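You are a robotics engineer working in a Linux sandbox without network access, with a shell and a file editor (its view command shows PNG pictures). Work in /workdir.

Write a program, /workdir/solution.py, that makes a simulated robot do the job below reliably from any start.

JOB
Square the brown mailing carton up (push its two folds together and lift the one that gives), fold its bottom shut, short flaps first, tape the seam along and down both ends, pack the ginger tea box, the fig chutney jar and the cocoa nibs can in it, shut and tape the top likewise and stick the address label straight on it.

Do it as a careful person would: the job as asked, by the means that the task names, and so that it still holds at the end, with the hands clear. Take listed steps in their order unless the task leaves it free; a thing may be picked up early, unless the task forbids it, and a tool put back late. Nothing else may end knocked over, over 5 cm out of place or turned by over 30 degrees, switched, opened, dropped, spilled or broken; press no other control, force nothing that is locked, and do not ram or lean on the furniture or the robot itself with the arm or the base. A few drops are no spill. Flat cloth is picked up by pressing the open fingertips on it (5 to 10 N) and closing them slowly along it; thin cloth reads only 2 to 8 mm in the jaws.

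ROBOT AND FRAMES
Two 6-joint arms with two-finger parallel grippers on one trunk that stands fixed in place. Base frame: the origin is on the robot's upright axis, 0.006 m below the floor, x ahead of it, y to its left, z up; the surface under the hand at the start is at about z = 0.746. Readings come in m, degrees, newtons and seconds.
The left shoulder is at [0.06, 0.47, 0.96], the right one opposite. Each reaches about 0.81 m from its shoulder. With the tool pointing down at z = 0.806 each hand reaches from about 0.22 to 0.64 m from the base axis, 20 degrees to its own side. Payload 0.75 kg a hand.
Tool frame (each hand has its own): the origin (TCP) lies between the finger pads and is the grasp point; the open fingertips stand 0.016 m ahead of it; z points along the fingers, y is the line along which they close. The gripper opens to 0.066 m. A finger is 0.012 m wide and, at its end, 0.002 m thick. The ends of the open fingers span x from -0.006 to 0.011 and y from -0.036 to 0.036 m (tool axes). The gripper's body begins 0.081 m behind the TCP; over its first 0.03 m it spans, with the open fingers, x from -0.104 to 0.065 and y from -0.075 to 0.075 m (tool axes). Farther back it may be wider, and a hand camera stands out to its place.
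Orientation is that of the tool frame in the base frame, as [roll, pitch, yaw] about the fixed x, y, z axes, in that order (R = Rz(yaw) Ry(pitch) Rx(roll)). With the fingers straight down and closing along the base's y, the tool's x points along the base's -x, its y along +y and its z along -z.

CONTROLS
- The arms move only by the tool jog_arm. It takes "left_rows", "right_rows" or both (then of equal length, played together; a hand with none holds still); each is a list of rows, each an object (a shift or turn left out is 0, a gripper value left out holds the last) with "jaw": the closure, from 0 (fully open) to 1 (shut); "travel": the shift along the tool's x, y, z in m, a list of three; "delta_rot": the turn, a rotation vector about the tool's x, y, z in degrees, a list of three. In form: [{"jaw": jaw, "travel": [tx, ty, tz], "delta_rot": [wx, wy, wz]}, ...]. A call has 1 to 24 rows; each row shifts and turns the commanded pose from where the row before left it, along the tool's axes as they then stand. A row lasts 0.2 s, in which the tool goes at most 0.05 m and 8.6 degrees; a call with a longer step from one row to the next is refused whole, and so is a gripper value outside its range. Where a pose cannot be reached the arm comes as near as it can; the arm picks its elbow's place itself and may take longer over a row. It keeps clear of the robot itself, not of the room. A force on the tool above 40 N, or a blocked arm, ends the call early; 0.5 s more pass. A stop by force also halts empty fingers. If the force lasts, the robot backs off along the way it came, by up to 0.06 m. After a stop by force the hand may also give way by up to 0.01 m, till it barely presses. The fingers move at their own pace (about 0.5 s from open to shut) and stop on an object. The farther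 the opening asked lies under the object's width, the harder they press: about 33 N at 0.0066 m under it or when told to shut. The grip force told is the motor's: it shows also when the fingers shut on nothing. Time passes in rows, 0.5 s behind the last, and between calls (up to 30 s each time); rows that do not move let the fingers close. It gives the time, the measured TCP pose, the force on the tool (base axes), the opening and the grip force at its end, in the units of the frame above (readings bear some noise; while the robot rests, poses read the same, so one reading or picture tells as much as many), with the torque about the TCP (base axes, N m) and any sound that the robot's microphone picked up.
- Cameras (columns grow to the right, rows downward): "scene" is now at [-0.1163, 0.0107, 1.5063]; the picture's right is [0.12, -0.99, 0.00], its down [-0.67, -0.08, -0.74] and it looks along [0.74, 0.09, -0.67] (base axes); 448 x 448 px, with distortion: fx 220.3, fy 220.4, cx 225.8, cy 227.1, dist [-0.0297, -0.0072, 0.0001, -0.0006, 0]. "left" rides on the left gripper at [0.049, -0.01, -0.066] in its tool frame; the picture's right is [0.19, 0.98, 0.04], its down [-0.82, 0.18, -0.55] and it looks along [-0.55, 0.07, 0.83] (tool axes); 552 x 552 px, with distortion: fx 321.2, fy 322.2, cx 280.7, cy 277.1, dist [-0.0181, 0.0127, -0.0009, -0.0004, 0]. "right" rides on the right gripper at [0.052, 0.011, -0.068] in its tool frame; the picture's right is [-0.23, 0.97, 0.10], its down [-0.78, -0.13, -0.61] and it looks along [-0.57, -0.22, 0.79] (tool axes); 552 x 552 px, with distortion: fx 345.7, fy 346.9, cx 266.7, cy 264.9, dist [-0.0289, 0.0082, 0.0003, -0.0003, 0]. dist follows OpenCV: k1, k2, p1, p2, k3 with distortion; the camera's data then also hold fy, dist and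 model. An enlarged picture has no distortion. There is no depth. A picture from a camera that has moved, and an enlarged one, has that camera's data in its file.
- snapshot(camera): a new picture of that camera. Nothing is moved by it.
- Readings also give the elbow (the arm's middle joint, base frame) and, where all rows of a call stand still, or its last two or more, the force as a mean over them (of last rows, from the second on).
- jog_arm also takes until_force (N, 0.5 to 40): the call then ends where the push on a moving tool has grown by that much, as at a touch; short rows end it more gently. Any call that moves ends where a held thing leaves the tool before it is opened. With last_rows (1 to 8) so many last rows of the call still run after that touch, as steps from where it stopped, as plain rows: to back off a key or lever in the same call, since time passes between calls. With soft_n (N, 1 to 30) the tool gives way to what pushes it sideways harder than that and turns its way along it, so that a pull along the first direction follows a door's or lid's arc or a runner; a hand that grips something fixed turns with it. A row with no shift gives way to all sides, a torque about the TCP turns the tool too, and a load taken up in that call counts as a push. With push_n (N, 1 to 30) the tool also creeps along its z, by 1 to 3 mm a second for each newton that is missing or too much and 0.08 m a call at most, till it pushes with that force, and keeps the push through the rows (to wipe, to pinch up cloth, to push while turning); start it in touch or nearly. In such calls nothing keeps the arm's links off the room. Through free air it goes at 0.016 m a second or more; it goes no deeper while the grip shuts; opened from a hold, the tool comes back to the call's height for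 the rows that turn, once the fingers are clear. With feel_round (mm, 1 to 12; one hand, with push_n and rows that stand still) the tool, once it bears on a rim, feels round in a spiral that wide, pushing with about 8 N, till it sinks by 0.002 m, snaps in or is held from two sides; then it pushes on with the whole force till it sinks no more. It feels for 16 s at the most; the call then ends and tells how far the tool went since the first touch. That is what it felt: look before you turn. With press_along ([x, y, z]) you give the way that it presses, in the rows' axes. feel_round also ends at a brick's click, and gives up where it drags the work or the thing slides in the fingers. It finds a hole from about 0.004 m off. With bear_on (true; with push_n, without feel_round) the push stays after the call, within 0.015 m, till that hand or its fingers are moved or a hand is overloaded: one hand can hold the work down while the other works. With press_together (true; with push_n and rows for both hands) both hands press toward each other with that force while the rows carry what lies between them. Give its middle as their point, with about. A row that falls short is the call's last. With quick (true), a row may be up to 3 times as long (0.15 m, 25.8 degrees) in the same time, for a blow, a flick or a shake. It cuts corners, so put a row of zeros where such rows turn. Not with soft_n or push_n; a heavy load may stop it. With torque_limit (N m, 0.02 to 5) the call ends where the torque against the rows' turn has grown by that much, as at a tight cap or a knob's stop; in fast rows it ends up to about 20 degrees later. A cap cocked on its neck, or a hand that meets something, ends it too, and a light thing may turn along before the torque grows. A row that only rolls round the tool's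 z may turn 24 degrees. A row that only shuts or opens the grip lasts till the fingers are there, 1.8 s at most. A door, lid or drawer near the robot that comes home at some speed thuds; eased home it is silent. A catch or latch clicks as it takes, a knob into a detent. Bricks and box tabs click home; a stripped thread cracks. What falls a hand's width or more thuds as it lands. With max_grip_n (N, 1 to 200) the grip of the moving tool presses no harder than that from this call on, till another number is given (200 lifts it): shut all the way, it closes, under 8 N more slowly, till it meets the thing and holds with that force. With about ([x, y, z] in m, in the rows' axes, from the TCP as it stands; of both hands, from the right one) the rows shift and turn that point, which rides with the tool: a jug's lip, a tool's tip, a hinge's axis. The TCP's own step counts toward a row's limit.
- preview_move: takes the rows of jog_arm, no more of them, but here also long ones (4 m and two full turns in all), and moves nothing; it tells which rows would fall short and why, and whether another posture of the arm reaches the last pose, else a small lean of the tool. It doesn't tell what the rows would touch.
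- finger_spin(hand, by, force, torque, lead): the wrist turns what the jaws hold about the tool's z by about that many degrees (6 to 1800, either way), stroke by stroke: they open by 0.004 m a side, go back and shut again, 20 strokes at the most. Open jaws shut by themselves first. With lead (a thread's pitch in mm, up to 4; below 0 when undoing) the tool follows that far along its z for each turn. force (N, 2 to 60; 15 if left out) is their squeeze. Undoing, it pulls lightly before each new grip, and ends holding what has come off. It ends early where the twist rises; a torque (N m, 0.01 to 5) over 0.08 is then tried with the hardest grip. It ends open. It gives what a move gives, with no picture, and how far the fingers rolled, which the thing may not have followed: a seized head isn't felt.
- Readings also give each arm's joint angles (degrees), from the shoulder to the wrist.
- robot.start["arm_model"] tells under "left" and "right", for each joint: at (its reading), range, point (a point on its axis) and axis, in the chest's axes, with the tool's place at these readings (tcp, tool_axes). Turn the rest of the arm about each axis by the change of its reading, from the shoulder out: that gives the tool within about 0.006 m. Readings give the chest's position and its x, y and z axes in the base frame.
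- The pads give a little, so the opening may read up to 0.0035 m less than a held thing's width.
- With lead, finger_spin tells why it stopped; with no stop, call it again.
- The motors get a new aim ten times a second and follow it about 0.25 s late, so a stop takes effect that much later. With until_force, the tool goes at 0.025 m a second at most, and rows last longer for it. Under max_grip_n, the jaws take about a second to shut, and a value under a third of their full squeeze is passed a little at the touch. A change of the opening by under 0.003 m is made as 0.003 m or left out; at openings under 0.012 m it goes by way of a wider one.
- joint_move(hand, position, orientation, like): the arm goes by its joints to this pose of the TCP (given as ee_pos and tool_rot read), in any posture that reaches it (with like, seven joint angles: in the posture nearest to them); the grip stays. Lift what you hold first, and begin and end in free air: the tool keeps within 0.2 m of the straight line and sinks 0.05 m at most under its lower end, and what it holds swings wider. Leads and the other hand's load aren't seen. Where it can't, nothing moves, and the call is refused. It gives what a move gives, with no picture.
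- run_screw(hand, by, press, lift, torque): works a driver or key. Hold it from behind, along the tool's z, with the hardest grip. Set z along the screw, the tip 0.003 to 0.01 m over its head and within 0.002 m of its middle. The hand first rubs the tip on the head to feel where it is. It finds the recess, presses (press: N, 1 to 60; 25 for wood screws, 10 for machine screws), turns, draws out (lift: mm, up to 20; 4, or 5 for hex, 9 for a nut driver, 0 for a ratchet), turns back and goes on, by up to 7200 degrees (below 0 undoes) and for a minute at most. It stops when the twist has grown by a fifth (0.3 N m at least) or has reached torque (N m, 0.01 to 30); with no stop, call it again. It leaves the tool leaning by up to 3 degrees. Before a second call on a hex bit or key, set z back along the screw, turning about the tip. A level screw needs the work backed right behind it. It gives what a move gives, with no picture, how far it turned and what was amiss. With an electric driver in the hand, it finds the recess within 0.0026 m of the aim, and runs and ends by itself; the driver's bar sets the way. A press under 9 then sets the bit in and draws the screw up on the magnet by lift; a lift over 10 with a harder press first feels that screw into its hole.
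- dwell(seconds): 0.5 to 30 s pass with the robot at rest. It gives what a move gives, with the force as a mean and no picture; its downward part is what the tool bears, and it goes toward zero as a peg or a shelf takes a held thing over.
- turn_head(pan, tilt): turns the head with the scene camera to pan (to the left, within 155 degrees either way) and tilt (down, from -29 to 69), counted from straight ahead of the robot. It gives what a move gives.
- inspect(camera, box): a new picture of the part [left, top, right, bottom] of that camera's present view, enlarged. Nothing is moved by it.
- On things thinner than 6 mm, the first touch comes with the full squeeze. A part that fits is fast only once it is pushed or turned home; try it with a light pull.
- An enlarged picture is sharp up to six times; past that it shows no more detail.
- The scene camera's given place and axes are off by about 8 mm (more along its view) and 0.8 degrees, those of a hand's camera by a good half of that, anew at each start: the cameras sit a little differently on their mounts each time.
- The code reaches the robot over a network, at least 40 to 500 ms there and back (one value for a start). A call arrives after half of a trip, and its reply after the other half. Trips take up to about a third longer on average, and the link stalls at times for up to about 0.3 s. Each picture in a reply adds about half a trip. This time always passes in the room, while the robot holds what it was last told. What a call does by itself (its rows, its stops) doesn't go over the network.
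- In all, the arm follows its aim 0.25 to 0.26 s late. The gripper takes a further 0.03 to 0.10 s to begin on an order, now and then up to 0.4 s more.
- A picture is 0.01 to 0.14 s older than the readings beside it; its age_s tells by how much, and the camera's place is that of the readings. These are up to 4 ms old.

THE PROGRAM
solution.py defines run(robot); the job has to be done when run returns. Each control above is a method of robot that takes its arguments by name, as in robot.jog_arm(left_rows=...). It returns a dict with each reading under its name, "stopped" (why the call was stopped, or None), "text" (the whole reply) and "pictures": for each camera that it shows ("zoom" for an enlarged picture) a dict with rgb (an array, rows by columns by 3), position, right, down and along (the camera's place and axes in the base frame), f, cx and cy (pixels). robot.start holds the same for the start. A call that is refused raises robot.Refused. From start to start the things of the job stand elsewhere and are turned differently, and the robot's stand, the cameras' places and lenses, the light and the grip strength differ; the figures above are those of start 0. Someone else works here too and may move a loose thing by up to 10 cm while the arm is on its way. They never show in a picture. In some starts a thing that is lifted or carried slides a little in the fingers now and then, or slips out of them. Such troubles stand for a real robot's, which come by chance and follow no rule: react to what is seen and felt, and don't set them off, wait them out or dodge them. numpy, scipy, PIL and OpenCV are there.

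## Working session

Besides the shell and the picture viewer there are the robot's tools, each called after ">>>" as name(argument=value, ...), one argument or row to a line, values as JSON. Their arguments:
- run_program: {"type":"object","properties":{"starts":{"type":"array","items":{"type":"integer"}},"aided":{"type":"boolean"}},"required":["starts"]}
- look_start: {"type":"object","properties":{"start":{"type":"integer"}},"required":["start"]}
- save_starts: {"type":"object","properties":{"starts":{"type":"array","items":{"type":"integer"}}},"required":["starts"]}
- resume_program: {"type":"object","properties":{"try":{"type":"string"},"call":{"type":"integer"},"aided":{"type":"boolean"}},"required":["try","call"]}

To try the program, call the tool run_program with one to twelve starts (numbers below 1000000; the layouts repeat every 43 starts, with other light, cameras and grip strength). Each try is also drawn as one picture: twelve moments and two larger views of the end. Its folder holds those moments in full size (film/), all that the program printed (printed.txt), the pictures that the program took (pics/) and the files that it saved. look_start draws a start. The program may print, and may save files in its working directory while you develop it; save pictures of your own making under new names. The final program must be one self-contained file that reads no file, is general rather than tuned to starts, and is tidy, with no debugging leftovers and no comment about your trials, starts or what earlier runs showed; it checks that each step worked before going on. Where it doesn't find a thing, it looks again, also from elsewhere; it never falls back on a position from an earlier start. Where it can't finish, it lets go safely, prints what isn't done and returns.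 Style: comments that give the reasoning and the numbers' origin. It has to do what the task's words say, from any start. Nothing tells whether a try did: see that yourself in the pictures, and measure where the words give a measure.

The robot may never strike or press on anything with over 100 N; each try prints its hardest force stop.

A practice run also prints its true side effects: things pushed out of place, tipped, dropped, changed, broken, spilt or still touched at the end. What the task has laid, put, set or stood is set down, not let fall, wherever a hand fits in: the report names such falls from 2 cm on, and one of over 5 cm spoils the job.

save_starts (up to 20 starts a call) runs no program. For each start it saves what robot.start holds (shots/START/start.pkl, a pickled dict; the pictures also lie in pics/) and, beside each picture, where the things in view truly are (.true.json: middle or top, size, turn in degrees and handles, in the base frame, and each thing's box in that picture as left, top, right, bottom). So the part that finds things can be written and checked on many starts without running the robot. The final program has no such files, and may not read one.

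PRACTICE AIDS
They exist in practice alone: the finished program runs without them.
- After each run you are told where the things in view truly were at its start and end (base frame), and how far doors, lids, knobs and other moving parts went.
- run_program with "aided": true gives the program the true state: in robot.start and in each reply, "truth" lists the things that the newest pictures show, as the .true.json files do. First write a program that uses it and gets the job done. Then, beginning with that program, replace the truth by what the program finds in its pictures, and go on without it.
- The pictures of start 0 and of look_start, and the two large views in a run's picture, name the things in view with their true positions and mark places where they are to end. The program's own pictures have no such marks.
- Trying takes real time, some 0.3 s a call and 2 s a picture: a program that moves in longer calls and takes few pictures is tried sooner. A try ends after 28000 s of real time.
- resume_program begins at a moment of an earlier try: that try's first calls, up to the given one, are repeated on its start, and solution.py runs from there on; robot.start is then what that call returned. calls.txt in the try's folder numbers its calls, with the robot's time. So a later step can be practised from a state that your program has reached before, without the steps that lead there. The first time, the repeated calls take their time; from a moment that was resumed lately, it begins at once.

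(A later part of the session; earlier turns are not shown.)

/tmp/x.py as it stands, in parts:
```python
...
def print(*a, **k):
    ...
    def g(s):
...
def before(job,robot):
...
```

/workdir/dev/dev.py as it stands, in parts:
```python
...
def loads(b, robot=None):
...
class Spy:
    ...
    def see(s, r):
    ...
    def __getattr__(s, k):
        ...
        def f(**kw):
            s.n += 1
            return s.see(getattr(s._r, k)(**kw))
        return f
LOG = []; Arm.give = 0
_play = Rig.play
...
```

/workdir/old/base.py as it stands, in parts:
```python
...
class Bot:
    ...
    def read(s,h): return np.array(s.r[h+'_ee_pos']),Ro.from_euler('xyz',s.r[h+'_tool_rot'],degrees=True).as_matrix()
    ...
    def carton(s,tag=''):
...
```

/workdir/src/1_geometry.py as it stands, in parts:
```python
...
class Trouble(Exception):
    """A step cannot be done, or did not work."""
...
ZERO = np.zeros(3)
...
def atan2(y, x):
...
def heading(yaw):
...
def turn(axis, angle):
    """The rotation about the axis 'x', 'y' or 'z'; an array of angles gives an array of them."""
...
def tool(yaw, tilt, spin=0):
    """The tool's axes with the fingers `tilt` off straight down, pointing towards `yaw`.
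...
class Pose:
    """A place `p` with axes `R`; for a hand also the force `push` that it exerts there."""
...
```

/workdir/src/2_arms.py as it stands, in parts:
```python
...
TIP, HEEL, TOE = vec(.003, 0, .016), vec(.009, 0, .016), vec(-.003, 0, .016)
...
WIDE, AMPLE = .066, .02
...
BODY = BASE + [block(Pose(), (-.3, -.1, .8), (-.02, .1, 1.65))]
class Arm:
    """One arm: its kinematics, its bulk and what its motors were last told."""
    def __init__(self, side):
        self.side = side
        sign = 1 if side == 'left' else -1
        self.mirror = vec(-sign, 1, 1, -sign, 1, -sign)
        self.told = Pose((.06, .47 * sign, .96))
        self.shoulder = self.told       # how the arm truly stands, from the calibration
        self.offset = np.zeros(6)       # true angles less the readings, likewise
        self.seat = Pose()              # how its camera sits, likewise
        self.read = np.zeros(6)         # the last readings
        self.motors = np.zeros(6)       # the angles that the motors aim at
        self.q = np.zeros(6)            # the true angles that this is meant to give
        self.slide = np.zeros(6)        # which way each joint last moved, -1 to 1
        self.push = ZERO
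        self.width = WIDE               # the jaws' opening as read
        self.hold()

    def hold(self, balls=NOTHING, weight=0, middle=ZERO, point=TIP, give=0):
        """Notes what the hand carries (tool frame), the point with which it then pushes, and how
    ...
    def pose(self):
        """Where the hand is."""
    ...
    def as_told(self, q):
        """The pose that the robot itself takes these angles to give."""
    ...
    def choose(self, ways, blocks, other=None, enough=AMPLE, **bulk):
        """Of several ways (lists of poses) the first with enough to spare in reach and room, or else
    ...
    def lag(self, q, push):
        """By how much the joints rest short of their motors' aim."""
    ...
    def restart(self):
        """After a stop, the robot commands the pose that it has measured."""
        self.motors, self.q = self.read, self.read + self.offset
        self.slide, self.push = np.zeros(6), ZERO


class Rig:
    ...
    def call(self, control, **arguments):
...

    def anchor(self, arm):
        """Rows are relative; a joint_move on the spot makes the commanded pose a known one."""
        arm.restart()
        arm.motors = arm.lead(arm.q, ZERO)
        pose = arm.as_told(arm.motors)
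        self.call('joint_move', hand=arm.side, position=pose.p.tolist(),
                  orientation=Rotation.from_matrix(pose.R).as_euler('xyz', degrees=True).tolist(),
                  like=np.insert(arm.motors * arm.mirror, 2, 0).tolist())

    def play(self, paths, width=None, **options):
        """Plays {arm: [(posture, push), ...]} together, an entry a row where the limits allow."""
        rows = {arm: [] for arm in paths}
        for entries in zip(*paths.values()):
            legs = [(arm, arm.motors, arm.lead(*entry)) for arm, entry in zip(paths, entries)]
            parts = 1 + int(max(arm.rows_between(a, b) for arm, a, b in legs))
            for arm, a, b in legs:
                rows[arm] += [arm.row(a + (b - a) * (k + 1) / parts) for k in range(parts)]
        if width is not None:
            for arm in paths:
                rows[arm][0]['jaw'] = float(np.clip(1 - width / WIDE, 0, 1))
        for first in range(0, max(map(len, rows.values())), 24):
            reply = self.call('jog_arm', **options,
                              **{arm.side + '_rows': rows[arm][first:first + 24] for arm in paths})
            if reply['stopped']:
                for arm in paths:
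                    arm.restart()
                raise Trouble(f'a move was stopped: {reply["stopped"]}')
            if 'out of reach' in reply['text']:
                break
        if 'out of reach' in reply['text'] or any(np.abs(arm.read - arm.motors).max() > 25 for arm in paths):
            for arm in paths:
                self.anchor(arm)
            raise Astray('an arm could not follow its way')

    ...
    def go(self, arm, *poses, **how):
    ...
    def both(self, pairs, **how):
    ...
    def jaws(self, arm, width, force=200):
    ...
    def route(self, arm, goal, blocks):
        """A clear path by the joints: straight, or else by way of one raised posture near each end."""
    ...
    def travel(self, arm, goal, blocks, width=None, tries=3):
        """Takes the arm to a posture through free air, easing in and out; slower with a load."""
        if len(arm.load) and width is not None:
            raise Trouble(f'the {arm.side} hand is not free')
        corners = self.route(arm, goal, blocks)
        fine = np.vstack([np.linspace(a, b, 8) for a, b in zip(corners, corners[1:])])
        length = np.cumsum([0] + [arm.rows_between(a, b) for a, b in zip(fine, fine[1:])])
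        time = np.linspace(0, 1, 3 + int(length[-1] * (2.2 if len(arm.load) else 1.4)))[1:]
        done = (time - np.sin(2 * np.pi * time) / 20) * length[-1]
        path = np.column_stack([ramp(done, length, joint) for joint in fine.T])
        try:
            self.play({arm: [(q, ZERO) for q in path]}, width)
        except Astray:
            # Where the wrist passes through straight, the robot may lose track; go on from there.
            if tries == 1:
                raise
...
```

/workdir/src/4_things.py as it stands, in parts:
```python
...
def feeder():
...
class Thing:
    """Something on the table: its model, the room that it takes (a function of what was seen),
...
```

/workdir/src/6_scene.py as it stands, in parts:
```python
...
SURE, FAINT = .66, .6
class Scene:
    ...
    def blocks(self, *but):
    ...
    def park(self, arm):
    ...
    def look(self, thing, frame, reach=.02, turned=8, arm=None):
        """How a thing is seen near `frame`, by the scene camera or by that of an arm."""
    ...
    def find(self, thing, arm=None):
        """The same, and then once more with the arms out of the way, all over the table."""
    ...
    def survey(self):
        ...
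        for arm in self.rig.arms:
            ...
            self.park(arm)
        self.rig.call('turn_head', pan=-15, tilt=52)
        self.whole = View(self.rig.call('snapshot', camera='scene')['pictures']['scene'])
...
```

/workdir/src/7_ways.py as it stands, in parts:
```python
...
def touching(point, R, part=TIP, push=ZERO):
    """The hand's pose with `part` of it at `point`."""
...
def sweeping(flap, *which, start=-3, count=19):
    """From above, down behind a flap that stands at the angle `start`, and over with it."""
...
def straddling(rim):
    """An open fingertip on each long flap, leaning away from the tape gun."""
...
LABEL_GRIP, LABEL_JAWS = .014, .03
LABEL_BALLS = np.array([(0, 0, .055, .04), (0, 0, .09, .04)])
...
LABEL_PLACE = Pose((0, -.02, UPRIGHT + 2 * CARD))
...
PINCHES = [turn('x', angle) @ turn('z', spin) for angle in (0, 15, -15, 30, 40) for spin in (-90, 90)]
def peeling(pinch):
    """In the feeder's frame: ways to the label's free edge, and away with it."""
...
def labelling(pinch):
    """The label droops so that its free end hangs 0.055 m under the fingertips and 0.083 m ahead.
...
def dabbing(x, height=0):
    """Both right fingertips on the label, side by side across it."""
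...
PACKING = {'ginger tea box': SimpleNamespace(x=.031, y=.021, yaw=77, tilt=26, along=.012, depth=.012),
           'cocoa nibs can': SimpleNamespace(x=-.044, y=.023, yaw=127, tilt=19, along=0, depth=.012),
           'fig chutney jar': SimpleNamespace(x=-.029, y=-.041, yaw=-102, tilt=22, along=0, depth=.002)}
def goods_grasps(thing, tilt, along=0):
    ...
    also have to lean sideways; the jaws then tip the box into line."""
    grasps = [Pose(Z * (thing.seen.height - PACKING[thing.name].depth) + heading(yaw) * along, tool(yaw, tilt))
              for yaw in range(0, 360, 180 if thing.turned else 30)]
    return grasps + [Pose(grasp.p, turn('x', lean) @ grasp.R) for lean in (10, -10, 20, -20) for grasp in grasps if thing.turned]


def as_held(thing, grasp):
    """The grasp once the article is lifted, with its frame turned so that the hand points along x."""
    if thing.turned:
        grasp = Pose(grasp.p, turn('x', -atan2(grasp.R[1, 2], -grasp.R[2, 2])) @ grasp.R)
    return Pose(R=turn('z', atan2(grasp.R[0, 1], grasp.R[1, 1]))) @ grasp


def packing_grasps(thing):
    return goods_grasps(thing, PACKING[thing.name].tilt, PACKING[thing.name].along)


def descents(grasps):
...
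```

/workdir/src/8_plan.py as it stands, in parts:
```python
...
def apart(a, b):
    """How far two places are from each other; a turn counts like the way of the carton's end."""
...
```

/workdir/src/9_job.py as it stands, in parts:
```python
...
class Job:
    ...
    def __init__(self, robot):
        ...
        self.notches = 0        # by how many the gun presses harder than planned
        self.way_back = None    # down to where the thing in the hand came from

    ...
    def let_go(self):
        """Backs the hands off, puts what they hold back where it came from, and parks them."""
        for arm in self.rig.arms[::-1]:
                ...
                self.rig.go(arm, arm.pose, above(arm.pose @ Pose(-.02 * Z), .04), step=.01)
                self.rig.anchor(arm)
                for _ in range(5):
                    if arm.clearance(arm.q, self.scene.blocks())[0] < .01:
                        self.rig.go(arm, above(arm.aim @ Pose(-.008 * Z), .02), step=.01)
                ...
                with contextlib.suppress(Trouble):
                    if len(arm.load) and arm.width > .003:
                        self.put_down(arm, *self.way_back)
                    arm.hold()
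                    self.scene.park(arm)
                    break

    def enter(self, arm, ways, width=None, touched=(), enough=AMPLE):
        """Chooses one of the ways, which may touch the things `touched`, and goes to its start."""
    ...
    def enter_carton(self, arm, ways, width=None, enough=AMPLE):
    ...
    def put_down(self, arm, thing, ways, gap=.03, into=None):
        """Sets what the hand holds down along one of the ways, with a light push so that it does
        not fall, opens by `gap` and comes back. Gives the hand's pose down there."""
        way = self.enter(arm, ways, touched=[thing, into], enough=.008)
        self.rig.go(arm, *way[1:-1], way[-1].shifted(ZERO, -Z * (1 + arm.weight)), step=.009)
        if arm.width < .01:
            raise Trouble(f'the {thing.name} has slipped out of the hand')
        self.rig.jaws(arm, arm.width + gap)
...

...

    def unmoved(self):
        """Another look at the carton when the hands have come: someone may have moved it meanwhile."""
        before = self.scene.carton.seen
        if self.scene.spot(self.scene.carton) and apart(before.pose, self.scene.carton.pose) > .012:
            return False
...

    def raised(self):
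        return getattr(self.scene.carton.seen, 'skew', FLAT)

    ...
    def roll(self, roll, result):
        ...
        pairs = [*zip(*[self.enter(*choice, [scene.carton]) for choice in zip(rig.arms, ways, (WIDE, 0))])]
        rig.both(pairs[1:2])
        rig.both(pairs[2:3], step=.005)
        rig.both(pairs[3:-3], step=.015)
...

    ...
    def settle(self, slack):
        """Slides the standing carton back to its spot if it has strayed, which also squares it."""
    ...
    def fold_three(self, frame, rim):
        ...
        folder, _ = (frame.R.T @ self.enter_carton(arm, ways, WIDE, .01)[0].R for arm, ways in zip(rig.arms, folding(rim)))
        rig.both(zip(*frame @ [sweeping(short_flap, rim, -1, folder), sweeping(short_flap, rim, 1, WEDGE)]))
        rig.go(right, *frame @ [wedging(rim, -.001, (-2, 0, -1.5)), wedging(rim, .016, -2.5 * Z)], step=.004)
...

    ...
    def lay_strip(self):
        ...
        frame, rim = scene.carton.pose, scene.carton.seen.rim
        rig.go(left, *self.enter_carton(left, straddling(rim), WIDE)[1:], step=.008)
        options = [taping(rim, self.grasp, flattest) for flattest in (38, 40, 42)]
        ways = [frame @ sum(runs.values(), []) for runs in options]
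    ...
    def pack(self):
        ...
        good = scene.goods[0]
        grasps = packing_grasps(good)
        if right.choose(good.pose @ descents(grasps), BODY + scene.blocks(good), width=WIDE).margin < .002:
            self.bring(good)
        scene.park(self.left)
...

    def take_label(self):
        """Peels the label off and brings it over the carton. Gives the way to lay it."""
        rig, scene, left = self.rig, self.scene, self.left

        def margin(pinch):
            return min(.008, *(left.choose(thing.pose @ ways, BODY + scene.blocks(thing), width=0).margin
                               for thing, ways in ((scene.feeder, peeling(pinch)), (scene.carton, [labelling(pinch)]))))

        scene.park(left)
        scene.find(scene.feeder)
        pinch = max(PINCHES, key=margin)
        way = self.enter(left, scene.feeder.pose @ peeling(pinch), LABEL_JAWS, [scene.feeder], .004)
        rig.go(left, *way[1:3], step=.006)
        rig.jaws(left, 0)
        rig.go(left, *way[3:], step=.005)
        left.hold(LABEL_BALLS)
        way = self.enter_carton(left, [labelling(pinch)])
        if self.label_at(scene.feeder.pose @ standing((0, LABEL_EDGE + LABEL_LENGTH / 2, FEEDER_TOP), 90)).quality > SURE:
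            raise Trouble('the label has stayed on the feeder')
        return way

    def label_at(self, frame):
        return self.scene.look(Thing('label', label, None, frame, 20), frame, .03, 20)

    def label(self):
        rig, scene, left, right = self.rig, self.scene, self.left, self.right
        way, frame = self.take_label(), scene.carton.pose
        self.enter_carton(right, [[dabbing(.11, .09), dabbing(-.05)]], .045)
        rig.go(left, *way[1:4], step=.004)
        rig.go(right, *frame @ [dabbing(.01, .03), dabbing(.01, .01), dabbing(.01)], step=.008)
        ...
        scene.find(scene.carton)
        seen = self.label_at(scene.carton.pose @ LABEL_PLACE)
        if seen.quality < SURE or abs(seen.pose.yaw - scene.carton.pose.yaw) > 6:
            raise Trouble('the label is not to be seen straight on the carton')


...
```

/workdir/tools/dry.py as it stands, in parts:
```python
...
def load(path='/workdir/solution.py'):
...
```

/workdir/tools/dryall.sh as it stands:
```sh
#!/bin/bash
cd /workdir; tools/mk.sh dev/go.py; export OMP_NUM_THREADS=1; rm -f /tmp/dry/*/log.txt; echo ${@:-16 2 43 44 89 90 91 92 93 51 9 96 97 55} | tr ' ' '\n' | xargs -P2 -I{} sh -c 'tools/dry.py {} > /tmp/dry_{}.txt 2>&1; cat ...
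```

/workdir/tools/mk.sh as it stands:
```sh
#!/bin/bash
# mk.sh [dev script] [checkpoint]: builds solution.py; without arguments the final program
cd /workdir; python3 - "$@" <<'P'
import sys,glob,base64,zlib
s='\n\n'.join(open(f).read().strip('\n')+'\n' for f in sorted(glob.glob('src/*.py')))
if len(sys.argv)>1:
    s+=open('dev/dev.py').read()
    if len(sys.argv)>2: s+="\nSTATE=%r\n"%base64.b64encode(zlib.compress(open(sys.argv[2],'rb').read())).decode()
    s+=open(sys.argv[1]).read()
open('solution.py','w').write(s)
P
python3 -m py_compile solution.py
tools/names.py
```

```bash
cd /workdir && ls runs/099_start103/ck07*; cat > /tmp/t.py <<'E'
exec(open('tools/lab.py').read())
import glob
job,n,T,k=loads(open(glob.glob('runs/099_start103/ck07*')[0],'rb').read(),None); sc=job.scene; g=sc.goods[0]
print(g.pose.p,g.pose.yaw,g.seen.length,g.seen.width,g.seen.height,T['ginger tea box']['centre'],T['ginger tea box']['size'],[(o.name,o.pose.p) for o in sc.goods[1:]],sc.feeder.pose.p)
l=job.left
for tilt in (0,18,32):
  for yaw in (0,180):
    o=[]
    for lean in (0,10,20,25,30,35):
        gr=Pose(Z*(g.seen.height-.012),turn('x',-lean)@tool(yaw,tilt))
        w=g.pose@descents([gr])
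        o.append([int(1000*l.choose(w,B,width=WIDE).margin) for B in (BODY,BODY+sc.blocks(g,sc.goods[1]))])
    print(tilt,yaw,o)
E
OMP_NUM_THREADS=1 python3 /tmp/t.py; python3 - <<'E'
import json,glob,numpy as np
o=[]
for f in glob.glob('/workdir/shots/*/pics/000_scene.true.json'):
    st=int(f.split('/')[3])
    for t in json.load(open(f))['things']:
        if t['name'] in('ginger tea box','fig chutney jar','cocoa nibs can') and t['centre'][0]<.25: o.append((round(t['centre'][0],3),round(t['centre'][1],3),t['yaw'],t['name'][:6],st,st%43))
print(len(glob.glob('/workdir/shots/*')),sorted({int(d.split('/')[-1])%43 for d in glob.glob('/workdir/shots/*')})); print(*sorted(o),sep='\n')
E
```

```text
runs/099_start103/ck07_206.pkl
[0.2188 0.1973 0.7434] -87.96503522505057 0.0891248239781712 0.04340142139157242 0.05769955553747297 [0.217, 0.195, 0.774] [0.088, 0.047, 0.063] [('cocoa nibs can', array([0.2943, 0.2216, 0.7434])), ('fig chutney jar', array([ 0.2587, -0.4783,  0.7434]))] [0.4432 0.2358 0.7434]
0 0 [[-21, -21], [-16, -16], [-10, -10], [-6, -6], [-4, -4], [-3, -3]]
0 180 [[-21, -21], [-16, -16], [-10, -10], [-6, -6], [-4, -4], [-3, -3]]
18 0 [[-23, -23], [-16, -16], [-11, -11], [-8, -8], [-4, -4], [-3, -3]]
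18 180 [[-23, -23], [-16, -16], [-10, -10], [-7, -7], [-4, -4], [-3, -3]]
32 0 [[-28, -28], [-21, -21], [-12, -12], [-9, -9], [-6, -6], [-3, -3]]
32 180 [[-28, -28], [-21, -21], [-11, -11], [-8, -8], [-5, -5], [-3, -3]]
60 [0, 1, 2, 3, 4, 5, 6, 7, 8, 9, 10, 11, 12, 13, 14, 15, 16, 17, 18, 19]
(0.217, 0.195, -88.0, 'ginger', 17, 17)
(0.217, 0.195, -88.0, 'ginger', 60, 17)
(0.217, 0.195, -88.0, 'ginger', 103, 17)
(0.222, 0.075, -75.0, 'ginger', 19, 19)
(0.222, 0.075, -75.0, 'ginger', 62, 19)
(0.222, 0.075, -75.0, 'ginger', 105, 19)
(0.225, 0.112, 127.0, 'ginger', 11, 11)
(0.225, 0.112, 127.0, 'ginger', 54, 11)
(0.225, 0.112, 127.0, 'ginger', 97, 11)
(0.236, -0.011, -100.0, 'ginger', 6, 6)
(0.236, -0.011, -100.0, 'ginger', 49, 6)
(0.236, -0.011, -100.0, 'ginger', 92, 6)
(0.244, 0.085, -78.0, 'ginger', 13, 13)
(0.244, 0.085, -78.0, 'ginger', 99, 13)
(0.245, 0.085, -78.0, 'ginger', 56, 13)
(0.249, 0.167, -53.0, 'ginger', 18, 18)
(0.249, 0.167, -53.0, 'ginger', 61, 18)
(0.249, 0.167, -53.0, 'ginger', 104, 18)
```

```bash
cd /workdir && cp -r src old/src_0700 && python3 - <<'E'
import sys; sys.path.insert(0,'tools'); from ed import *
# anchoring
sub('''        self.motors = np.zeros(6)       # the angles that the motors aim at
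''','''        self.motors = np.zeros(6)       # the angles that the motors aim at
        self.anchored = False           # whether these are known for sure
''')
sub('''        """After a stop, the robot commands the pose that it has measured."""
        self.motors, self.q = self.read, self.read + self.offset
        self.slide, self.push = np.zeros(6), ZERO
''','''        """After a stop, the robot commands about the pose that it has measured."""
        self.motors, self.q = self.read, self.read + self.offset
        self.slide, self.push, self.anchored = np.zeros(6), ZERO, False
''')
cut("    def anchor(self, arm):","    def play(",'''    def anchor(self, arm):
        """Rows are relative; a joint_move on the spot makes the commanded pose a known one.
        Close by the other arm it is refused, and has to wait."""
        motors = arm.read + arm.lag(arm.read + arm.offset, ZERO)
        pose, q = arm.as_told(motors), arm.read + arm.offset
        with contextlib.suppress(Trouble):
            self.call('joint_move', hand=arm.side, position=pose.p.tolist(),
                      orientation=Rotation.from_matrix(pose.R).as_euler('xyz', degrees=True).tolist(),
                      like=np.insert(motors * arm.mirror, 2, 0).tolist())
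            arm.motors, arm.q, arm.push, arm.anchored = motors, q, ZERO, True

''')
sub('''            for arm in paths:
                self.anchor(arm)
            raise Astray''','''            for arm in paths:
                arm.restart()
                self.anchor(arm)
            raise Astray''')
sub('''        corners = self.route(arm, goal, blocks)
''','''        if not arm.anchored:
            self.anchor(arm)
        corners = self.route(arm, goal, blocks)
''')
sub('''            self.rig.anchor(arm)
            self.park(arm)
        self.rig.call('turn_head\'''','''            self.park(arm)
        self.rig.call('turn_head\'''')
sub('''                self.rig.anchor(arm)
                for _ in range(5):''','''                arm.anchored = False
                for _ in range(5):''')
sub('''                    if len(arm.load) and arm.width > .003:
                        self.put_down(arm, *self.way_back)
                    arm.hold()
''','''                    if arm.weight and arm.width > .003:
                        self.put_down(arm, *self.way_back)
                    elif arm.weight:
                        arm.hold()
''')
sub('''"""Backs the hands off, puts what they hold back where it came from, and parks them."""''',
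    '''"""Backs the hands off, puts what they hold back where it came from (except the label), and parks them."""''')
# carton re-checks
sub('''    def unmoved(self):''','''    def unmoved(self, slack=.012):''')
sub('''apart(before.pose, self.scene.carton.pose) > .012:''','''apart(before.pose, self.scene.carton.pose) > slack:''')
sub('''    def raised(self):''','''    def make_sure(self):
        """The same for the opened carton; the hands hide more of it, so small differences mean nothing."""
        if not self.unmoved(.03):
            raise Trouble('the carton has been moved')

    def raised(self):''')
sub('''        rig.both(pairs[1:2])
''','''        self.make_sure()
        rig.both(pairs[1:2])
''')
sub('''        rig.both(zip(*frame @ [sweeping(short_flap''','''        self.make_sure()
        rig.both(zip(*frame @ [sweeping(short_flap''')
sub('''        rig.go(left, *self.enter_carton(left, straddling(rim), WIDE)[1:], step=.008)
''','''        way = self.enter_carton(left, straddling(rim), WIDE)
        self.make_sure()
        rig.go(left, *way[1:], step=.008)
''')
sub('''        way = self.enter(arm, ways, touched=[thing, into], enough=.008)
''','''        way = self.enter(arm, ways, touched=[thing, into], enough=.008)
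        if into:
            self.make_sure()
''')
sub('''        grasps = packing_grasps(good)
        if right''','''        grasps = packing_grasps(good)
        self.settle(.035)
        if right''')
# leaning grasp
cut('''    grasps = [Pose(Z * (thing.seen.height - PACKING''','''def packing_grasps''','''    grasps = [Pose(Z * (thing.seen.height - PACKING[thing.name].depth) + heading(yaw) * along, tool(yaw, tilt))
              for yaw in range(0, 360, 180 if thing.turned else 30)]
    return grasps + [touching(grasp @ TIP, turn('x', lean * side) @ grasp.R)
                     for lean in (10, 20, 30) for side in (1, -1) for grasp in grasps if thing.turned]


def as_held(thing, grasp):
    """The grasp once the article is lifted, with its frame turned so that the hand points along x."""
    if thing.turned:
        grasp = touching(grasp @ TIP, turn('x', -atan2(grasp.R[1, 2], -grasp.R[2, 2])) @ grasp.R)
    return Pose(R=turn('z', atan2(grasp.R[0, 1], grasp.R[1, 1]))) @ grasp


''')
# label
cut("    def take_label(self):","        rig.go(left, *way[1:4], step=.004)",'''    def take_label(self):
        rig, scene, left = self.rig, self.scene, self.left

        def margin(pinch):
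            return min(.008, *(left.choose(thing.pose @ ways, BODY + scene.blocks(thing), width=0).margin
                               for thing, ways in ((scene.feeder, peeling(pinch)), (scene.carton, [labelling(pinch)]))))

        scene.park(left)
        scene.find(scene.feeder)
        self.pinch = max(PINCHES, key=margin)
        way = self.enter(left, scene.feeder.pose @ peeling(self.pinch), LABEL_JAWS, [scene.feeder], .004)
        rig.go(left, *way[1:3], step=.006)
        rig.jaws(left, 0)
        rig.go(left, *way[3:], step=.005)
        left.hold(LABEL_BALLS)

    def label(self):
        rig, scene, left, right = self.rig, self.scene, self.left, self.right
        if not len(left.load):
            self.take_label()
        way, frame = self.enter_carton(left, [labelling(self.pinch)]), scene.carton.pose
        if scene.look(scene.feeder, scene.feeder.pose).quality > SURE:      # its outline includes the label
            left.hold()
            raise Trouble('the label has stayed on the feeder')
        self.enter_carton(right, [[dabbing(.11, .09), dabbing(-.05)]], .045)
        self.make_sure()
''')
sub('''        seen = self.label_at(scene.carton.pose @ LABEL_PLACE)
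''','''        place = scene.carton.pose @ LABEL_PLACE
        seen = scene.look(Thing('label', label, None, place, 20), place, .03, 20)
''')
sub('''        self.way_back = None    #''','''        self.pinch = None       # how the hand holds the label
        self.way_back = None    #''')
sub("LOG = []; Arm.give = 0","LOG = []; Arm.give = 0; Arm.anchored = True")
sub('''            s.n += 1
            return s.see(getattr(s._r, k)(**kw))''','''            try: r = getattr(s._r, k)(**kw)
            except s.Refused as e: print('   REFUSED', s.n, k, str(e)[:150]); raise
            s.n += 1
            return s.see(r)''')
E
tools/dryall.sh; grep -B2 -A12 "^== 12" runs/099_start101/log.txt | cut -c1-150; ls runs/099_start101/fit*label* runs/099_start100/fit*label*
```

```text
== dry 2: 269 calls, 13 pics, sim 832 s, cpu 11 s
== dry 16: 270 calls, 13 pics, sim 856 s, cpu 13 s
== dry 43: 288 calls, 14 pics, sim 907 s, cpu 15 s
== dry 44: 292 calls, 14 pics, sim 915 s, cpu 14 s
== dry 90: 277 calls, 13 pics, sim 895 s, cpu 13 s
== dry 89: 304 calls, 14 pics, sim 947 s, cpu 14 s
== dry 92: 280 calls, 13 pics, sim 853 s, cpu 11 s
== dry 91: 277 calls, 14 pics, sim 870 s, cpu 11 s
== dry 93: 260 calls, 13 pics, sim 813 s, cpu 11 s
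== dry 51: 275 calls, 13 pics, sim 830 s, cpu 12 s
== dry 9: 298 calls, 13 pics, sim 928 s, cpu 15 s
== dry 96: 291 calls, 13 pics, sim 912 s, cpu 15 s
== dry 97: 283 calls, 14 pics, sim 876 s, cpu 13 s
== dry 55: 268 calls, 13 pics, sim 831 s, cpu 13 s
  387 look taped_carton q0.85 (0.357 -0.217 -74) moved [5 0] skew=89.7
        true tilt 90 yaw -74.0 mid [ 0.36  -0.219  0.796] bbf=90 btf=90 bw=90 fbf=90 ftf=90 lbf=90 ltf=90 lw=90 rtf=90
== 12 stick the label on n=387 t=1143
  389 look feeder q0.84 (0.518 0.033 -119) moved [0 0]  err [-3  0] -1 
  394 enter left 0.009 #0 [ -65.   42.   71. -105.    8.   18.] ['take_label', 'enter_carton']
  396 look label q0.66 (0.528 0.051 -28) moved [32  6]  true [0.343, -0.231, 0.935] -163.0 [0.905, 0.964]
TROUBLE n=396 label take_label: the label has stayed on the feeder
Trying again, as the label has stayed on the feeder.
  404 look feeder q0.38 (0.518 0.034 -119) moved [0 0]  err [ 219 -407] 61 
  405 look feeder q0.38 (0.518 0.034 -118) moved [0 0]  err [ 219 -407] 62 
  406 look feeder q0.39 (0.518 0.033 -119) moved [-1  0]  err [ 219 -408] 61 
  409 look feeder q0.38 (0.518 0.034 -119) moved [0 0]  err [ 219 -407] 61 
  410 look feeder q0.36 (0.518 0.034 -118) moved [0 0]  err [ 219 -407] 62 
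  411 look feeder q0.39 (0.518 0.033 -119) moved [-1  0]  err [ 219 -408] 61 
  415 look feeder q0.42 (0.752 -0.154 -95) moved [-3  0]  err [ 453 -595] 85 
runs/099_start100/fit447_label.jpg
runs/099_start100/fit461_label.jpg
runs/099_start101/fit396_label.jpg
```

>>> run_program(
  starts=[86,89,92,94,95,97,98,99,101,103,104,105],
  aided=true,
)

```text
start 86: the program did not end by itself; ended at 151 s after 54 calls; force stops 0; side effects: none; picture: runs/103_start86/film.png
truly, at the start (base frame, m): brown mailing carton middle [0.482, -0.117, 0.747], turned -112.0 degrees; ginger tea box middle [0.352, 0.154, 0.776], turned -26.0 degrees; brown mailing carton inside top [0.44, -0.101, 0.824], turned -112.0 degrees; fig chutney jar middle [0.478, 0.081, 0.779], turned -93.0 degrees; cocoa nibs can middle [0.447, 0.244, 0.783], turned -76.0 degrees; address label middle [0.584, 0.161, 0.821], turned -112.0 degrees; brown mailing carton front bottom flap middle [0.399, -0.084, 0.747], turned to 0.0 degrees (shut 90.0, open 0.0); brown mailing carton back bottom flap middle [0.343, -0.223, 0.757], turned to 0.0 degrees (shut 90.0, open 0.0); brown mailing carton left bottom flap middle [0.416, -0.053, 0.754], turned to 0.0 degrees (shut 90.0, open 0.0); brown mailing carton back wall middle [0.426, -0.256, 0.757], turned to 178.0 degrees (shut 90.0, open 0.0); brown mailing carton left wall middle [0.495, -0.085, 0.754], turned to 2.0 degrees (shut 90.0, open 0.0); label feeder middle [0.608, 0.151, 0.783], turned -112.0 degrees; brown mailing carton left top flap middle [0.574, -0.116, 0.754], turned to 0.0 degrees (shut 90.0, open 0.0); brown mailing carton front top flap middle [0.564, -0.15, 0.747], turned to 0.0 degrees (shut 90.0,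 open 0.0); brown mailing carton back top flap middle [0.508, -0.289, 0.757], turned to 0.0 degrees (shut 90.0, open 0.0)
truly, at the end (base frame, m): brown mailing carton middle [0.482, -0.117, 0.747], turned -112.0 degrees; ginger tea box middle [0.352, 0.154, 0.776], turned -26.0 degrees; brown mailing carton inside top [0.44, -0.101, 0.824], turned -112.0 degrees; fig chutney jar middle [0.478, 0.081, 0.779], turned -93.0 degrees; cocoa nibs can middle [0.447, 0.244, 0.783], turned -76.0 degrees; address label middle [0.584, 0.161, 0.821], turned -112.0 degrees; red tape gun middle [0.421, -0.504, 0.775], turned 36.0 degrees
truly, parts that move: brown mailing carton front bottom flap turns from 90 (shut) to 0 (open) degrees: 0 at the start, 0 to 0 on the way, 0 at the end; brown mailing carton back bottom flap turns from 90 (shut) to 0 (open) degrees: 0 at the start, 0 to 0 on the way, 0 at the end; brown mailing carton left bottom flap turns from 90 (shut) to 0 (open) degrees: 0 at the start, 0 to 0 on the way, 0 at the end; brown mailing carton back wall turns from 90 (shut) to 0 (open) degrees: 178 at the start, 178 to 178 on the way, 178 at the end; brown mailing carton left wall turns from 90 (shut) to 0 (open) degrees: 2 at the start, 2 to 2 on the way, 2 at the end; brown mailing carton left top flap turns from 90 (shut) to 0 (open) degrees: 0 at the start, 0 to 0 on the way, 0 at the end; brown mailing carton front top flap turns from 90 (shut) to 0 (open) degrees: 0 at the start, 0 to 0 on the way, 0 at the end; brown mailing carton back top flap turns from 90 (shut) to 0 (open) degrees: 0 at the start, 0 to 0 on the way, 0 at the end

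start 89: the program ran to its end; ended at 1211 s after 425 calls; force stops 0; side effects: none; picture: runs/103_start89/film.png
truly, at the start (base frame, m): brown mailing carton middle [0.411, -0.128, 0.746], turned -84.0 degrees; ginger tea box middle [0.304, 0.187, 0.773], turned -94.0 degrees; brown mailing carton inside top [0.367, -0.133, 0.823], turned -84.0 degrees; fig chutney jar middle [0.39, 0.102, 0.777], turned -91.0 degrees; cocoa nibs can middle [0.382, 0.24, 0.78], turned -103.0 degrees; address label middle [0.526, 0.162, 0.819], turned -98.0 degrees; brown mailing carton left bottom flap middle [0.323, -0.102, 0.752], turned to 0.0 degrees (shut 90.0, open 0.0); brown mailing carton front bottom flap middle [0.323, -0.138, 0.746], turned to 0.0 degrees (shut 90.0, open 0.0); brown mailing carton left wall middle [0.407, -0.093, 0.752], turned to 2.0 degrees (shut 90.0, open 0.0); brown mailing carton back bottom flap middle [0.339, -0.287, 0.755], turned to 0.0 degrees (shut 90.0, open 0.0); brown mailing carton back wall middle [0.427, -0.277, 0.755], turned to 178.0 degrees (shut 90.0, open 0.0); label feeder middle [0.551, 0.158, 0.782], turned -98.0 degrees; brown mailing carton left top flap middle [0.492, -0.084, 0.752], turned to 0.0 degrees (shut 90.0, open 0.0); brown mailing carton front top flap middle [0.499, -0.118, 0.746], turned to 0.0 degrees (shut 90.0, open 0.0); brown mailing carton back top flap middle [0.516, -0.267, 0.755], turned to 0.0 degrees (shut 90.0, open 0.0); red tape gun middle [0.419, -0.467, 0.773], turned 21.0 degrees
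truly, at the end (base frame, m): brown mailing carton middle [0.43, -0.191, 0.797], turned -73.0 degrees; ginger tea box middle [0.378, -0.235, 0.78], turned 3.0 degrees; fig chutney jar middle [0.307, -0.204, 0.783], turned 63.0 degrees; cocoa nibs can middle [0.358, -0.171, 0.787], turned 44.0 degrees; address label middle [0.339, -0.22, 0.849], turned -161.0 degrees; red tape gun middle [0.418, -0.466, 0.773], turned 20.0 degrees
truly, parts that move: brown mailing carton left bottom flap turns from 90 (shut) to 0 (open) degrees: 0 at the start, 0 to 97.6 on the way, 89.7 at the end; brown mailing carton front bottom flap turns from 90 (shut) to 0 (open) degrees: 0 at the start, 0 to 90.6 on the way, 90 at the end; brown mailing carton left wall turns from 90 (shut) to 0 (open) degrees: 2 at the start, 2 to 133.9 on the way, 89.9 at the end; brown mailing carton back bottom flap turns from 90 (shut) to 0 (open) degrees: 0 at the start, 0 to 90.3 on the way, 90 at the end; brown mailing carton back wall turns from 90 (shut) to 0 (open) degrees: 178 at the start, 46.1 to 178 on the way, 90.1 at the end; brown mailing carton left top flap turns from 90 (shut) to 0 (open) degrees: 0 at the start, 0 to 94.9 on the way, 89.9 at the end; brown mailing carton front top flap turns from 90 (shut) to 0 (open) degrees: 0 at the start, -0.3 to 90.3 on the way, 90.1 at the end; brown mailing carton back top flap turns from 90 (shut) to 0 (open) degrees: 0 at the start, -0.3 to 90.5 on the way, 90.2 at the end
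TROUBLE n=89 square_up make_room clear bring pick trace _logged_play play: a move was stopped: stopped in row 5 (left hand): the held thing left the tool; the commanded pose is now the measured one
Trying again, as a move was stopped: stopped in row 5 (left hand): the held thing left the tool; the commanded pose is now the measured one.
The end

start 92: the program ran to its end; ended at 1197 s after 416 calls; force stops 0; side effects: none; picture: runs/103_start92/film.png
truly, at the start (base frame, m): brown mailing carton middle [0.374, -0.269, 0.743], turned -117.0 degrees; ginger tea box middle [0.236, -0.011, 0.77], turned -100.0 degrees; brown mailing carton inside top [0.334, -0.249, 0.82], turned -117.0 degrees; fig chutney jar middle [0.334, -0.039, 0.774], turned -111.0 degrees; cocoa nibs can middle [0.415, 0.044, 0.775], turned -113.0 degrees; address label middle [0.495, -0.046, 0.816], turned -88.0 degrees; label feeder middle [0.521, -0.045, 0.779], turned -88.0 degrees; brown mailing carton left bottom flap middle [0.314, -0.199, 0.749], turned to 0.0 degrees (shut 90.0, open 0.0); brown mailing carton back wall middle [0.307, -0.403, 0.752], turned to 178.0 degrees (shut 90.0, open 0.0); brown mailing carton back bottom flap middle [0.227, -0.363, 0.752], turned to 0.0 degrees (shut 90.0, open 0.0); brown mailing carton left wall middle [0.39, -0.237, 0.749], turned to 2.0 degrees (shut 90.0, open 0.0); brown mailing carton front bottom flap middle [0.295, -0.229, 0.743], turned to 0.0 degrees (shut 90.0, open 0.0); brown mailing carton back top flap middle [0.386, -0.443, 0.752], turned to 0.0 degrees (shut 90.0, open 0.0); brown mailing carton front top flap middle [0.453, -0.309, 0.743], turned to 0.0 degrees (shut 90.0, open 0.0); brown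 mailing carton left top flap middle [0.466, -0.275, 0.749], turned to 0.0 degrees (shut 90.0, open 0.0); carton leaflet middle [0.639, -0.461, 0.874], turned -101.0 degrees
truly, at the end (base frame, m): brown mailing carton middle [0.435, -0.139, 0.794], turned -69.0 degrees; fig chutney jar middle [0.31, -0.163, 0.78], turned 109.0 degrees; cocoa nibs can middle [0.362, -0.121, 0.782], turned -54.0 degrees; address label middle [0.495, -0.046, 0.816], turned -88.0 degrees; red tape gun middle [0.278, -0.742, 0.77], turned 3.0 degrees
truly, parts that move: brown mailing carton left bottom flap turns from 90 (shut) to 0 (open) degrees: 0 at the start, 0 to 94.6 on the way, 89.7 at the end; brown mailing carton back wall turns from 90 (shut) to 0 (open) degrees: 178 at the start, 45 to 178 on the way, 91 at the end; brown mailing carton back bottom flap turns from 90 (shut) to 0 (open) degrees: 0 at the start, 0 to 90.3 on the way, 90 at the end; brown mailing carton left wall turns from 90 (shut) to 0 (open) degrees: 2 at the start, 2 to 135 on the way, 89 at the end; brown mailing carton front bottom flap turns from 90 (shut) to 0 (open) degrees: 0 at the start, 0 to 90.3 on the way, 90 at the end; brown mailing carton back top flap turns from 90 (shut) to 0 (open) degrees: 0 at the start, -2.8 to 90.3 on the way, 90.2 at the end; brown mailing carton front top flap turns from 90 (shut) to 0 (open) degrees: 0 at the start, 0 to 90.3 on the way, 90.2 at the end; brown mailing carton left top flap turns from 90 (shut) to 0 (open) degrees: 0 at the start, 0 to 91.6 on the way, 89.9 at the end
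TROUBLE n=391 label take_label enter: the left hand has no room or no reach for its way
Trying again, as the left hand has no room or no reach for its way.
TROUBLE n=400 label take_label enter: the left hand has no room or no reach for its way
Trying again, as the left hand has no room or no reach for its way.
TROUBLE n=408 label take_label enter: the left hand has no room or no reach for its way
Trying again, as the left hand has no room or no reach for its way.
TROUBLE n=416 label take_label enter: the left hand has no room or no reach for its way
Stopped in 12 stick the label on

start 94: the program ran to its end; ended at 1720 s after 636 calls; force stops 0; side effects: none; picture: runs/103_start94/film.png
truly, at the start (base frame, m): brown mailing carton middle [0.426, -0.286, 0.742], turned -87.0 degrees; ginger tea box middle [0.343, 0.043, 0.77], turned -103.0 degrees; brown mailing carton inside top [0.381, -0.288, 0.819], turned -87.0 degrees; fig chutney jar middle [0.429, -0.023, 0.773], turned -105.0 degrees; cocoa nibs can middle [0.422, 0.106, 0.778], turned -110.0 degrees; address label middle [0.543, -0.006, 0.816], turned -99.0 degrees; brown mailing carton front bottom flap middle [0.337, -0.29, 0.742], turned to 0.0 degrees (shut 90.0, open 0.0); brown mailing carton left bottom flap middle [0.339, -0.255, 0.749], turned to 0.0 degrees (shut 90.0, open 0.0); brown mailing carton left wall middle [0.424, -0.25, 0.749], turned to 2.0 degrees (shut 90.0, open 0.0); brown mailing carton back bottom flap middle [0.345, -0.44, 0.751], turned to 0.0 degrees (shut 90.0, open 0.0); brown mailing carton back wall middle [0.433, -0.435, 0.751], turned to 178.0 degrees (shut 90.0, open 0.0); label feeder middle [0.569, -0.01, 0.778], turned -99.0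 degrees; brown mailing carton front top flap middle [0.515, -0.281, 0.742], turned to 0.0 degrees (shut 90.0, open 0.0); brown mailing carton left top flap middle [0.509, -0.246, 0.749], turned to 0.0 degrees (shut 90.0, open 0.0); brown mailing carton back top flap middle [0.522, -0.431, 0.751], turned to 0.0 degrees (shut 90.0, open 0.0); red tape gun middle [0.406, -0.642, 0.769], turned 1.0 degrees
truly, at the end (base frame, m): brown mailing carton middle [0.439, -0.198, 0.793], turned -76.0 degrees; ginger tea box middle [0.382, -0.241, 0.776], turned -1.0 degrees; brown mailing carton inside top [0.365, -0.217, 0.748], turned -76.0 degrees; fig chutney jar middle [0.316, -0.203, 0.779], turned 79.0 degrees; cocoa nibs can middle [0.368, -0.17, 0.785], turned -119.0 degrees; address label middle [0.543, -0.006, 0.816], turned -99.0 degrees; brown mailing carton left top flap middle [0.346, -0.146, 0.84], turned to 89.8 degrees (shut 90.0, open 0.0); brown mailing carton front top flap middle [0.402, -0.208, 0.843], turned to 90.1 degrees (shut 90.0, open 0.0); red tape gun middle [0.411, -0.643, 0.769], turned 0.0 degrees; brown mailing carton left wall middle [0.337, -0.109, 0.793], turned to 90.0 degrees (shut 90.0, open 0.0); brown mailing carton back top flap middle [0.327, -0.227, 0.843], turned to 90.1 degrees (shut 90.0, open 0.0); brown mailing carton left bottom flap middle [0.346, -0.146, 0.746], turned to 89.7 degrees (shut 90.0, open 0.0); brown mailing carton right top flap middle [0.383, -0.289, 0.84], turned to 89.8 degrees (shut 90.0, open 0.0); brown mailing carton front bottom flap middle [0.402, -0.208, 0.742], turned to 90.0 degrees (shut 90.0, open 0.0); brown mailing carton back wall middle [0.29, -0.236, 0.793], turned to 90.0 degrees (shut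 90.0, open 0.0); brown mailing carton right wall middle [0.392, -0.326, 0.793], turned to 90.0 degrees (shut 90.0, open 0.0)
truly, parts that move: brown mailing carton front bottom flap turns from 90 (shut) to 0 (open) degrees: 0 at the start, 0 to 90.3 on the way, 90 at the end; brown mailing carton left bottom flap turns from 90 (shut) to 0 (open) degrees: 0 at the start, 0 to 98.9 on the way, 89.7 at the end; brown mailing carton left wall turns from 90 (shut) to 0 (open) degrees: 2 at the start, 2 to 134 on the way, 90 at the end; brown mailing carton back bottom flap turns from 90 (shut) to 0 (open) degrees: 0 at the start, 0 to 90.3 on the way, 90 at the end; brown mailing carton back wall turns from 90 (shut) to 0 (open) degrees: 178 at the start, 46 to 178 on the way, 90 at the end; brown mailing carton front top flap turns from 90 (shut) to 0 (open) degrees: 0 at the start, -0.3 to 90.3 on the way, 90.1 at the end; brown mailing carton left top flap turns from 90 (shut) to 0 (open) degrees: 0 at the start, 0 to 99.9 on the way, 89.8 at the end; brown mailing carton back top flap turns from 90 (shut) to 0 (open) degrees: 0 at the start, -0.5 to 90.9 on the way, 90.1 at the end
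Trying again, as a move was stopped: stopped in row 19 (right hand): the held thing left the tool; the commanded pose is now the measured one.
TROUBLE n=433 tape: the tape has not run in one piece
Trying again, as the tape has not run in one piece.
TROUBLE n=496 tape: the tape has not run in one piece
Trying again, as the tape has not run in one piece.
TROUBLE n=564 tape: the tape has not run in one piece
Trying again, as the tape has not run in one piece.
TROUBLE n=636 tape: the tape has not run in one piece
Stopped in 11 tape the top

start 95: the program ran to its end; ended at 1266 s after 442 calls; force stops 1, the hardest at 48 N; side effects: none; picture: runs/103_start95/film.png
truly, at the start (base frame, m): brown mailing carton middle [0.479, -0.203, 0.749], turned -89.0 degrees; ginger tea box middle [0.266, 0.028, 0.778], turned 115.0 degrees; brown mailing carton inside top [0.434, -0.204, 0.826], turned -89.0 degrees; fig chutney jar middle [0.346, 0.07, 0.78], turned -51.0 degrees; cocoa nibs can middle [0.354, 0.16, 0.783], turned -92.0 degrees; address label middle [0.511, 0.117, 0.822], turned -47.0 degrees; label feeder middle [0.53, 0.135, 0.785], turned -47.0 degrees; brown mailing carton front bottom flap middle [0.39, -0.205, 0.749], turned to 0.0 degrees (shut 90.0, open 0.0); brown mailing carton left bottom flap middle [0.393, -0.169, 0.755], turned to 0.0 degrees (shut 90.0, open 0.0); brown mailing carton back bottom flap middle [0.393, -0.355, 0.758], turned to 0.0 degrees (shut 90.0, open 0.0); brown mailing carton left wall middle [0.478, -0.168, 0.755], turned to 2.0 degrees (shut 90.0, open 0.0); brown mailing carton back wall middle [0.482, -0.353, 0.758], turned to 178.0 degrees (shut 90.0, open 0.0); brown mailing carton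 left top flap middle [0.563, -0.166, 0.755], turned to 0.0 degrees (shut 90.0, open 0.0); brown mailing carton front top flap middle [0.567, -0.201, 0.749], turned to 0.0 degrees (shut 90.0, open 0.0); brown mailing carton back top flap middle [0.571, -0.351, 0.758], turned to 0.0 degrees (shut 90.0, open 0.0)
truly, at the end (base frame, m): brown mailing carton middle [0.435, -0.198, 0.799], turned -76.0 degrees; fig chutney jar middle [0.335, -0.205, 0.786], turned -65.0 degrees; cocoa nibs can middle [0.375, -0.168, 0.79], turned 130.0 degrees; address label middle [0.345, -0.224, 0.852], turned -165.0 degrees
truly, parts that move: brown mailing carton front bottom flap turns from 90 (shut) to 0 (open) degrees: 0 at the start, 0 to 90.7 on the way, 90 at the end; brown mailing carton left bottom flap turns from 90 (shut) to 0 (open) degrees: 0 at the start, 0 to 99.5 on the way, 89.7 at the end; brown mailing carton back bottom flap turns from 90 (shut) to 0 (open) degrees: 0 at the start, 0 to 90.3 on the way, 90 at the end; brown mailing carton left wall turns from 90 (shut) to 0 (open) degrees: 2 at the start, 2 to 131.5 on the way, 88.2 at the end; brown mailing carton back wall turns from 90 (shut) to 0 (open) degrees: 178 at the start, 48.5 to 178 on the way, 91.8 at the end; brown mailing carton left top flap turns from 90 (shut) to 0 (open) degrees: 0 at the start, 0 to 94 on the way, 89.9 at the end; brown mailing carton front top flap turns from 90 (shut) to 0 (open) degrees: 0 at the start, -0.1 to 90.3 on the way, 90.2 at the end; brown mailing carton back top flap turns from 90 (shut) to 0 (open) degrees: 0 at the start, -0.5 to 90.7 on the way, 90.2 at the end
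Trying again, as a move was stopped: stopped in row 1 (right hand): the force on the tool passed its limit at 48 N (the readings are from after the stop); the commanded pose is now the measured one.
The end

start 97: the program ran to its end; ended at 1483 s after 493 calls; force stops 2, the hardest at 40 N; side effects: none; picture: runs/103_start97/film.png
truly, at the start (base frame, m): brown mailing carton middle [0.437, -0.247, 0.734], turned -74.0 degrees; ginger tea box middle [0.225, 0.112, 0.764], turned 127.0 degrees; brown mailing carton inside top [0.394, -0.26, 0.811], turned -74.0 degrees; fig chutney jar middle [0.325, 0.009, 0.765], turned -78.0 degrees; cocoa nibs can middle [0.31, 0.104, 0.765], turned -62.0 degrees; address label middle [0.443, 0.059, 0.807], turned -65.0 degrees; red tape gun middle [0.469, -0.569, 0.761], turned -49.0 degrees; brown mailing carton back wall middle [0.479, -0.391, 0.743], turned to 178.0 degrees (shut 90.0, open 0.0); label feeder middle [0.467, 0.07, 0.769], turned -65.0 degrees; brown mailing carton back bottom flap middle [0.394, -0.416, 0.742], turned to 0.4 degrees (shut 90.0, open 0.0); brown mailing carton back top flap middle [0.564, -0.366, 0.743], turned to 0.0 degrees (shut 90.0, open 0.0); brown mailing carton left wall middle [0.427, -0.214, 0.74], turned to 2.0 degrees (shut 90.0, open 0.0); brown mailing carton front bottom flap middle [0.352, -0.273, 0.734], turned to 0.0 degrees (shut 90.0, open 0.0); brown mailing carton left bottom flap middle [0.345, -0.238, 0.74], turned to 0.0 degrees (shut 90.0, open 0.0); brown mailing carton front top flap middle [0.522, -0.222, 0.734], turned to 0.0 degrees (shut 90.0, open 0.0); brown mailing carton left top flap middle [0.508, -0.19, 0.74], turned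 to 0.0 degrees (shut 90.0, open 0.0)
truly, at the end (base frame, m): brown mailing carton middle [0.452, -0.171, 0.784], turned -72.0 degrees; fig chutney jar middle [0.334, -0.187, 0.771], turned 173.0 degrees; cocoa nibs can middle [0.385, -0.144, 0.773], turned -59.0 degrees; address label middle [0.363, -0.203, 0.837], turned -163.0 degrees; red tape gun middle [0.477, -0.573, 0.761], turned -51.0 degrees
truly, parts that move: brown mailing carton back wall turns from 90 (shut) to 0 (open) degrees: 178 at the start, 50.6 to 178 on the way, 91.7 at the end; brown mailing carton back bottom flap turns from 90 (shut) to 0 (open) degrees: 0.4 at the start, 0.4 to 90.3 on the way, 90 at the end; brown mailing carton back top flap turns from 90 (shut) to 0 (open) degrees: 0 at the start, 0 to 90.6 on the way, 90.2 at the end; brown mailing carton left wall turns from 90 (shut) to 0 (open) degrees: 2 at the start, 2 to 129.4 on the way, 88.3 at the end; brown mailing carton front bottom flap turns from 90 (shut) to 0 (open) degrees: 0 at the start, 0 to 90.6 on the way, 90 at the end; brown mailing carton left bottom flap turns from 90 (shut) to 0 (open) degrees: 0 at the start, 0 to 97.6 on the way, 89.7 at the end; brown mailing carton front top flap turns from 90 (shut) to 0 (open) degrees: 0 at the start, -0.2 to 90.3 on the way, 90.2 at the end; brown mailing carton left top flap turns from 90 (shut) to 0 (open) degrees: 0 at the start, 0 to 93.5 on the way, 89.9 at the end
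TROUBLE n=93 square_up make_room clear bring pick trace _logged_play play: a move was stopped: stopped in row 11 (left hand): the force on the tool passed its limit at 40 N (the readings are from after the stop); the commanded pose is now the measured one
Trying again, as a move was stopped: stopped in row 11 (left hand): the force on the tool passed its limit at 40 N (the readings are from after the stop); the commanded pose is now the measured one.
TROUBLE n=107 square_up make_room clear bring pick trace _logged_play play: a move was stopped: stopped in row 7 (right hand): the held thing left the tool; the commanded pose is now the measured one
Trying again, as a move was stopped: stopped in row 7 (right hand): the held thing left the tool; the commanded pose is now the measured one.
Trying again, as a move was stopped: stopped in row 11 (right hand): the force on the tool passed its limit at 40 N (the readings are from after the stop); the commanded pose is now the measured one.
The end

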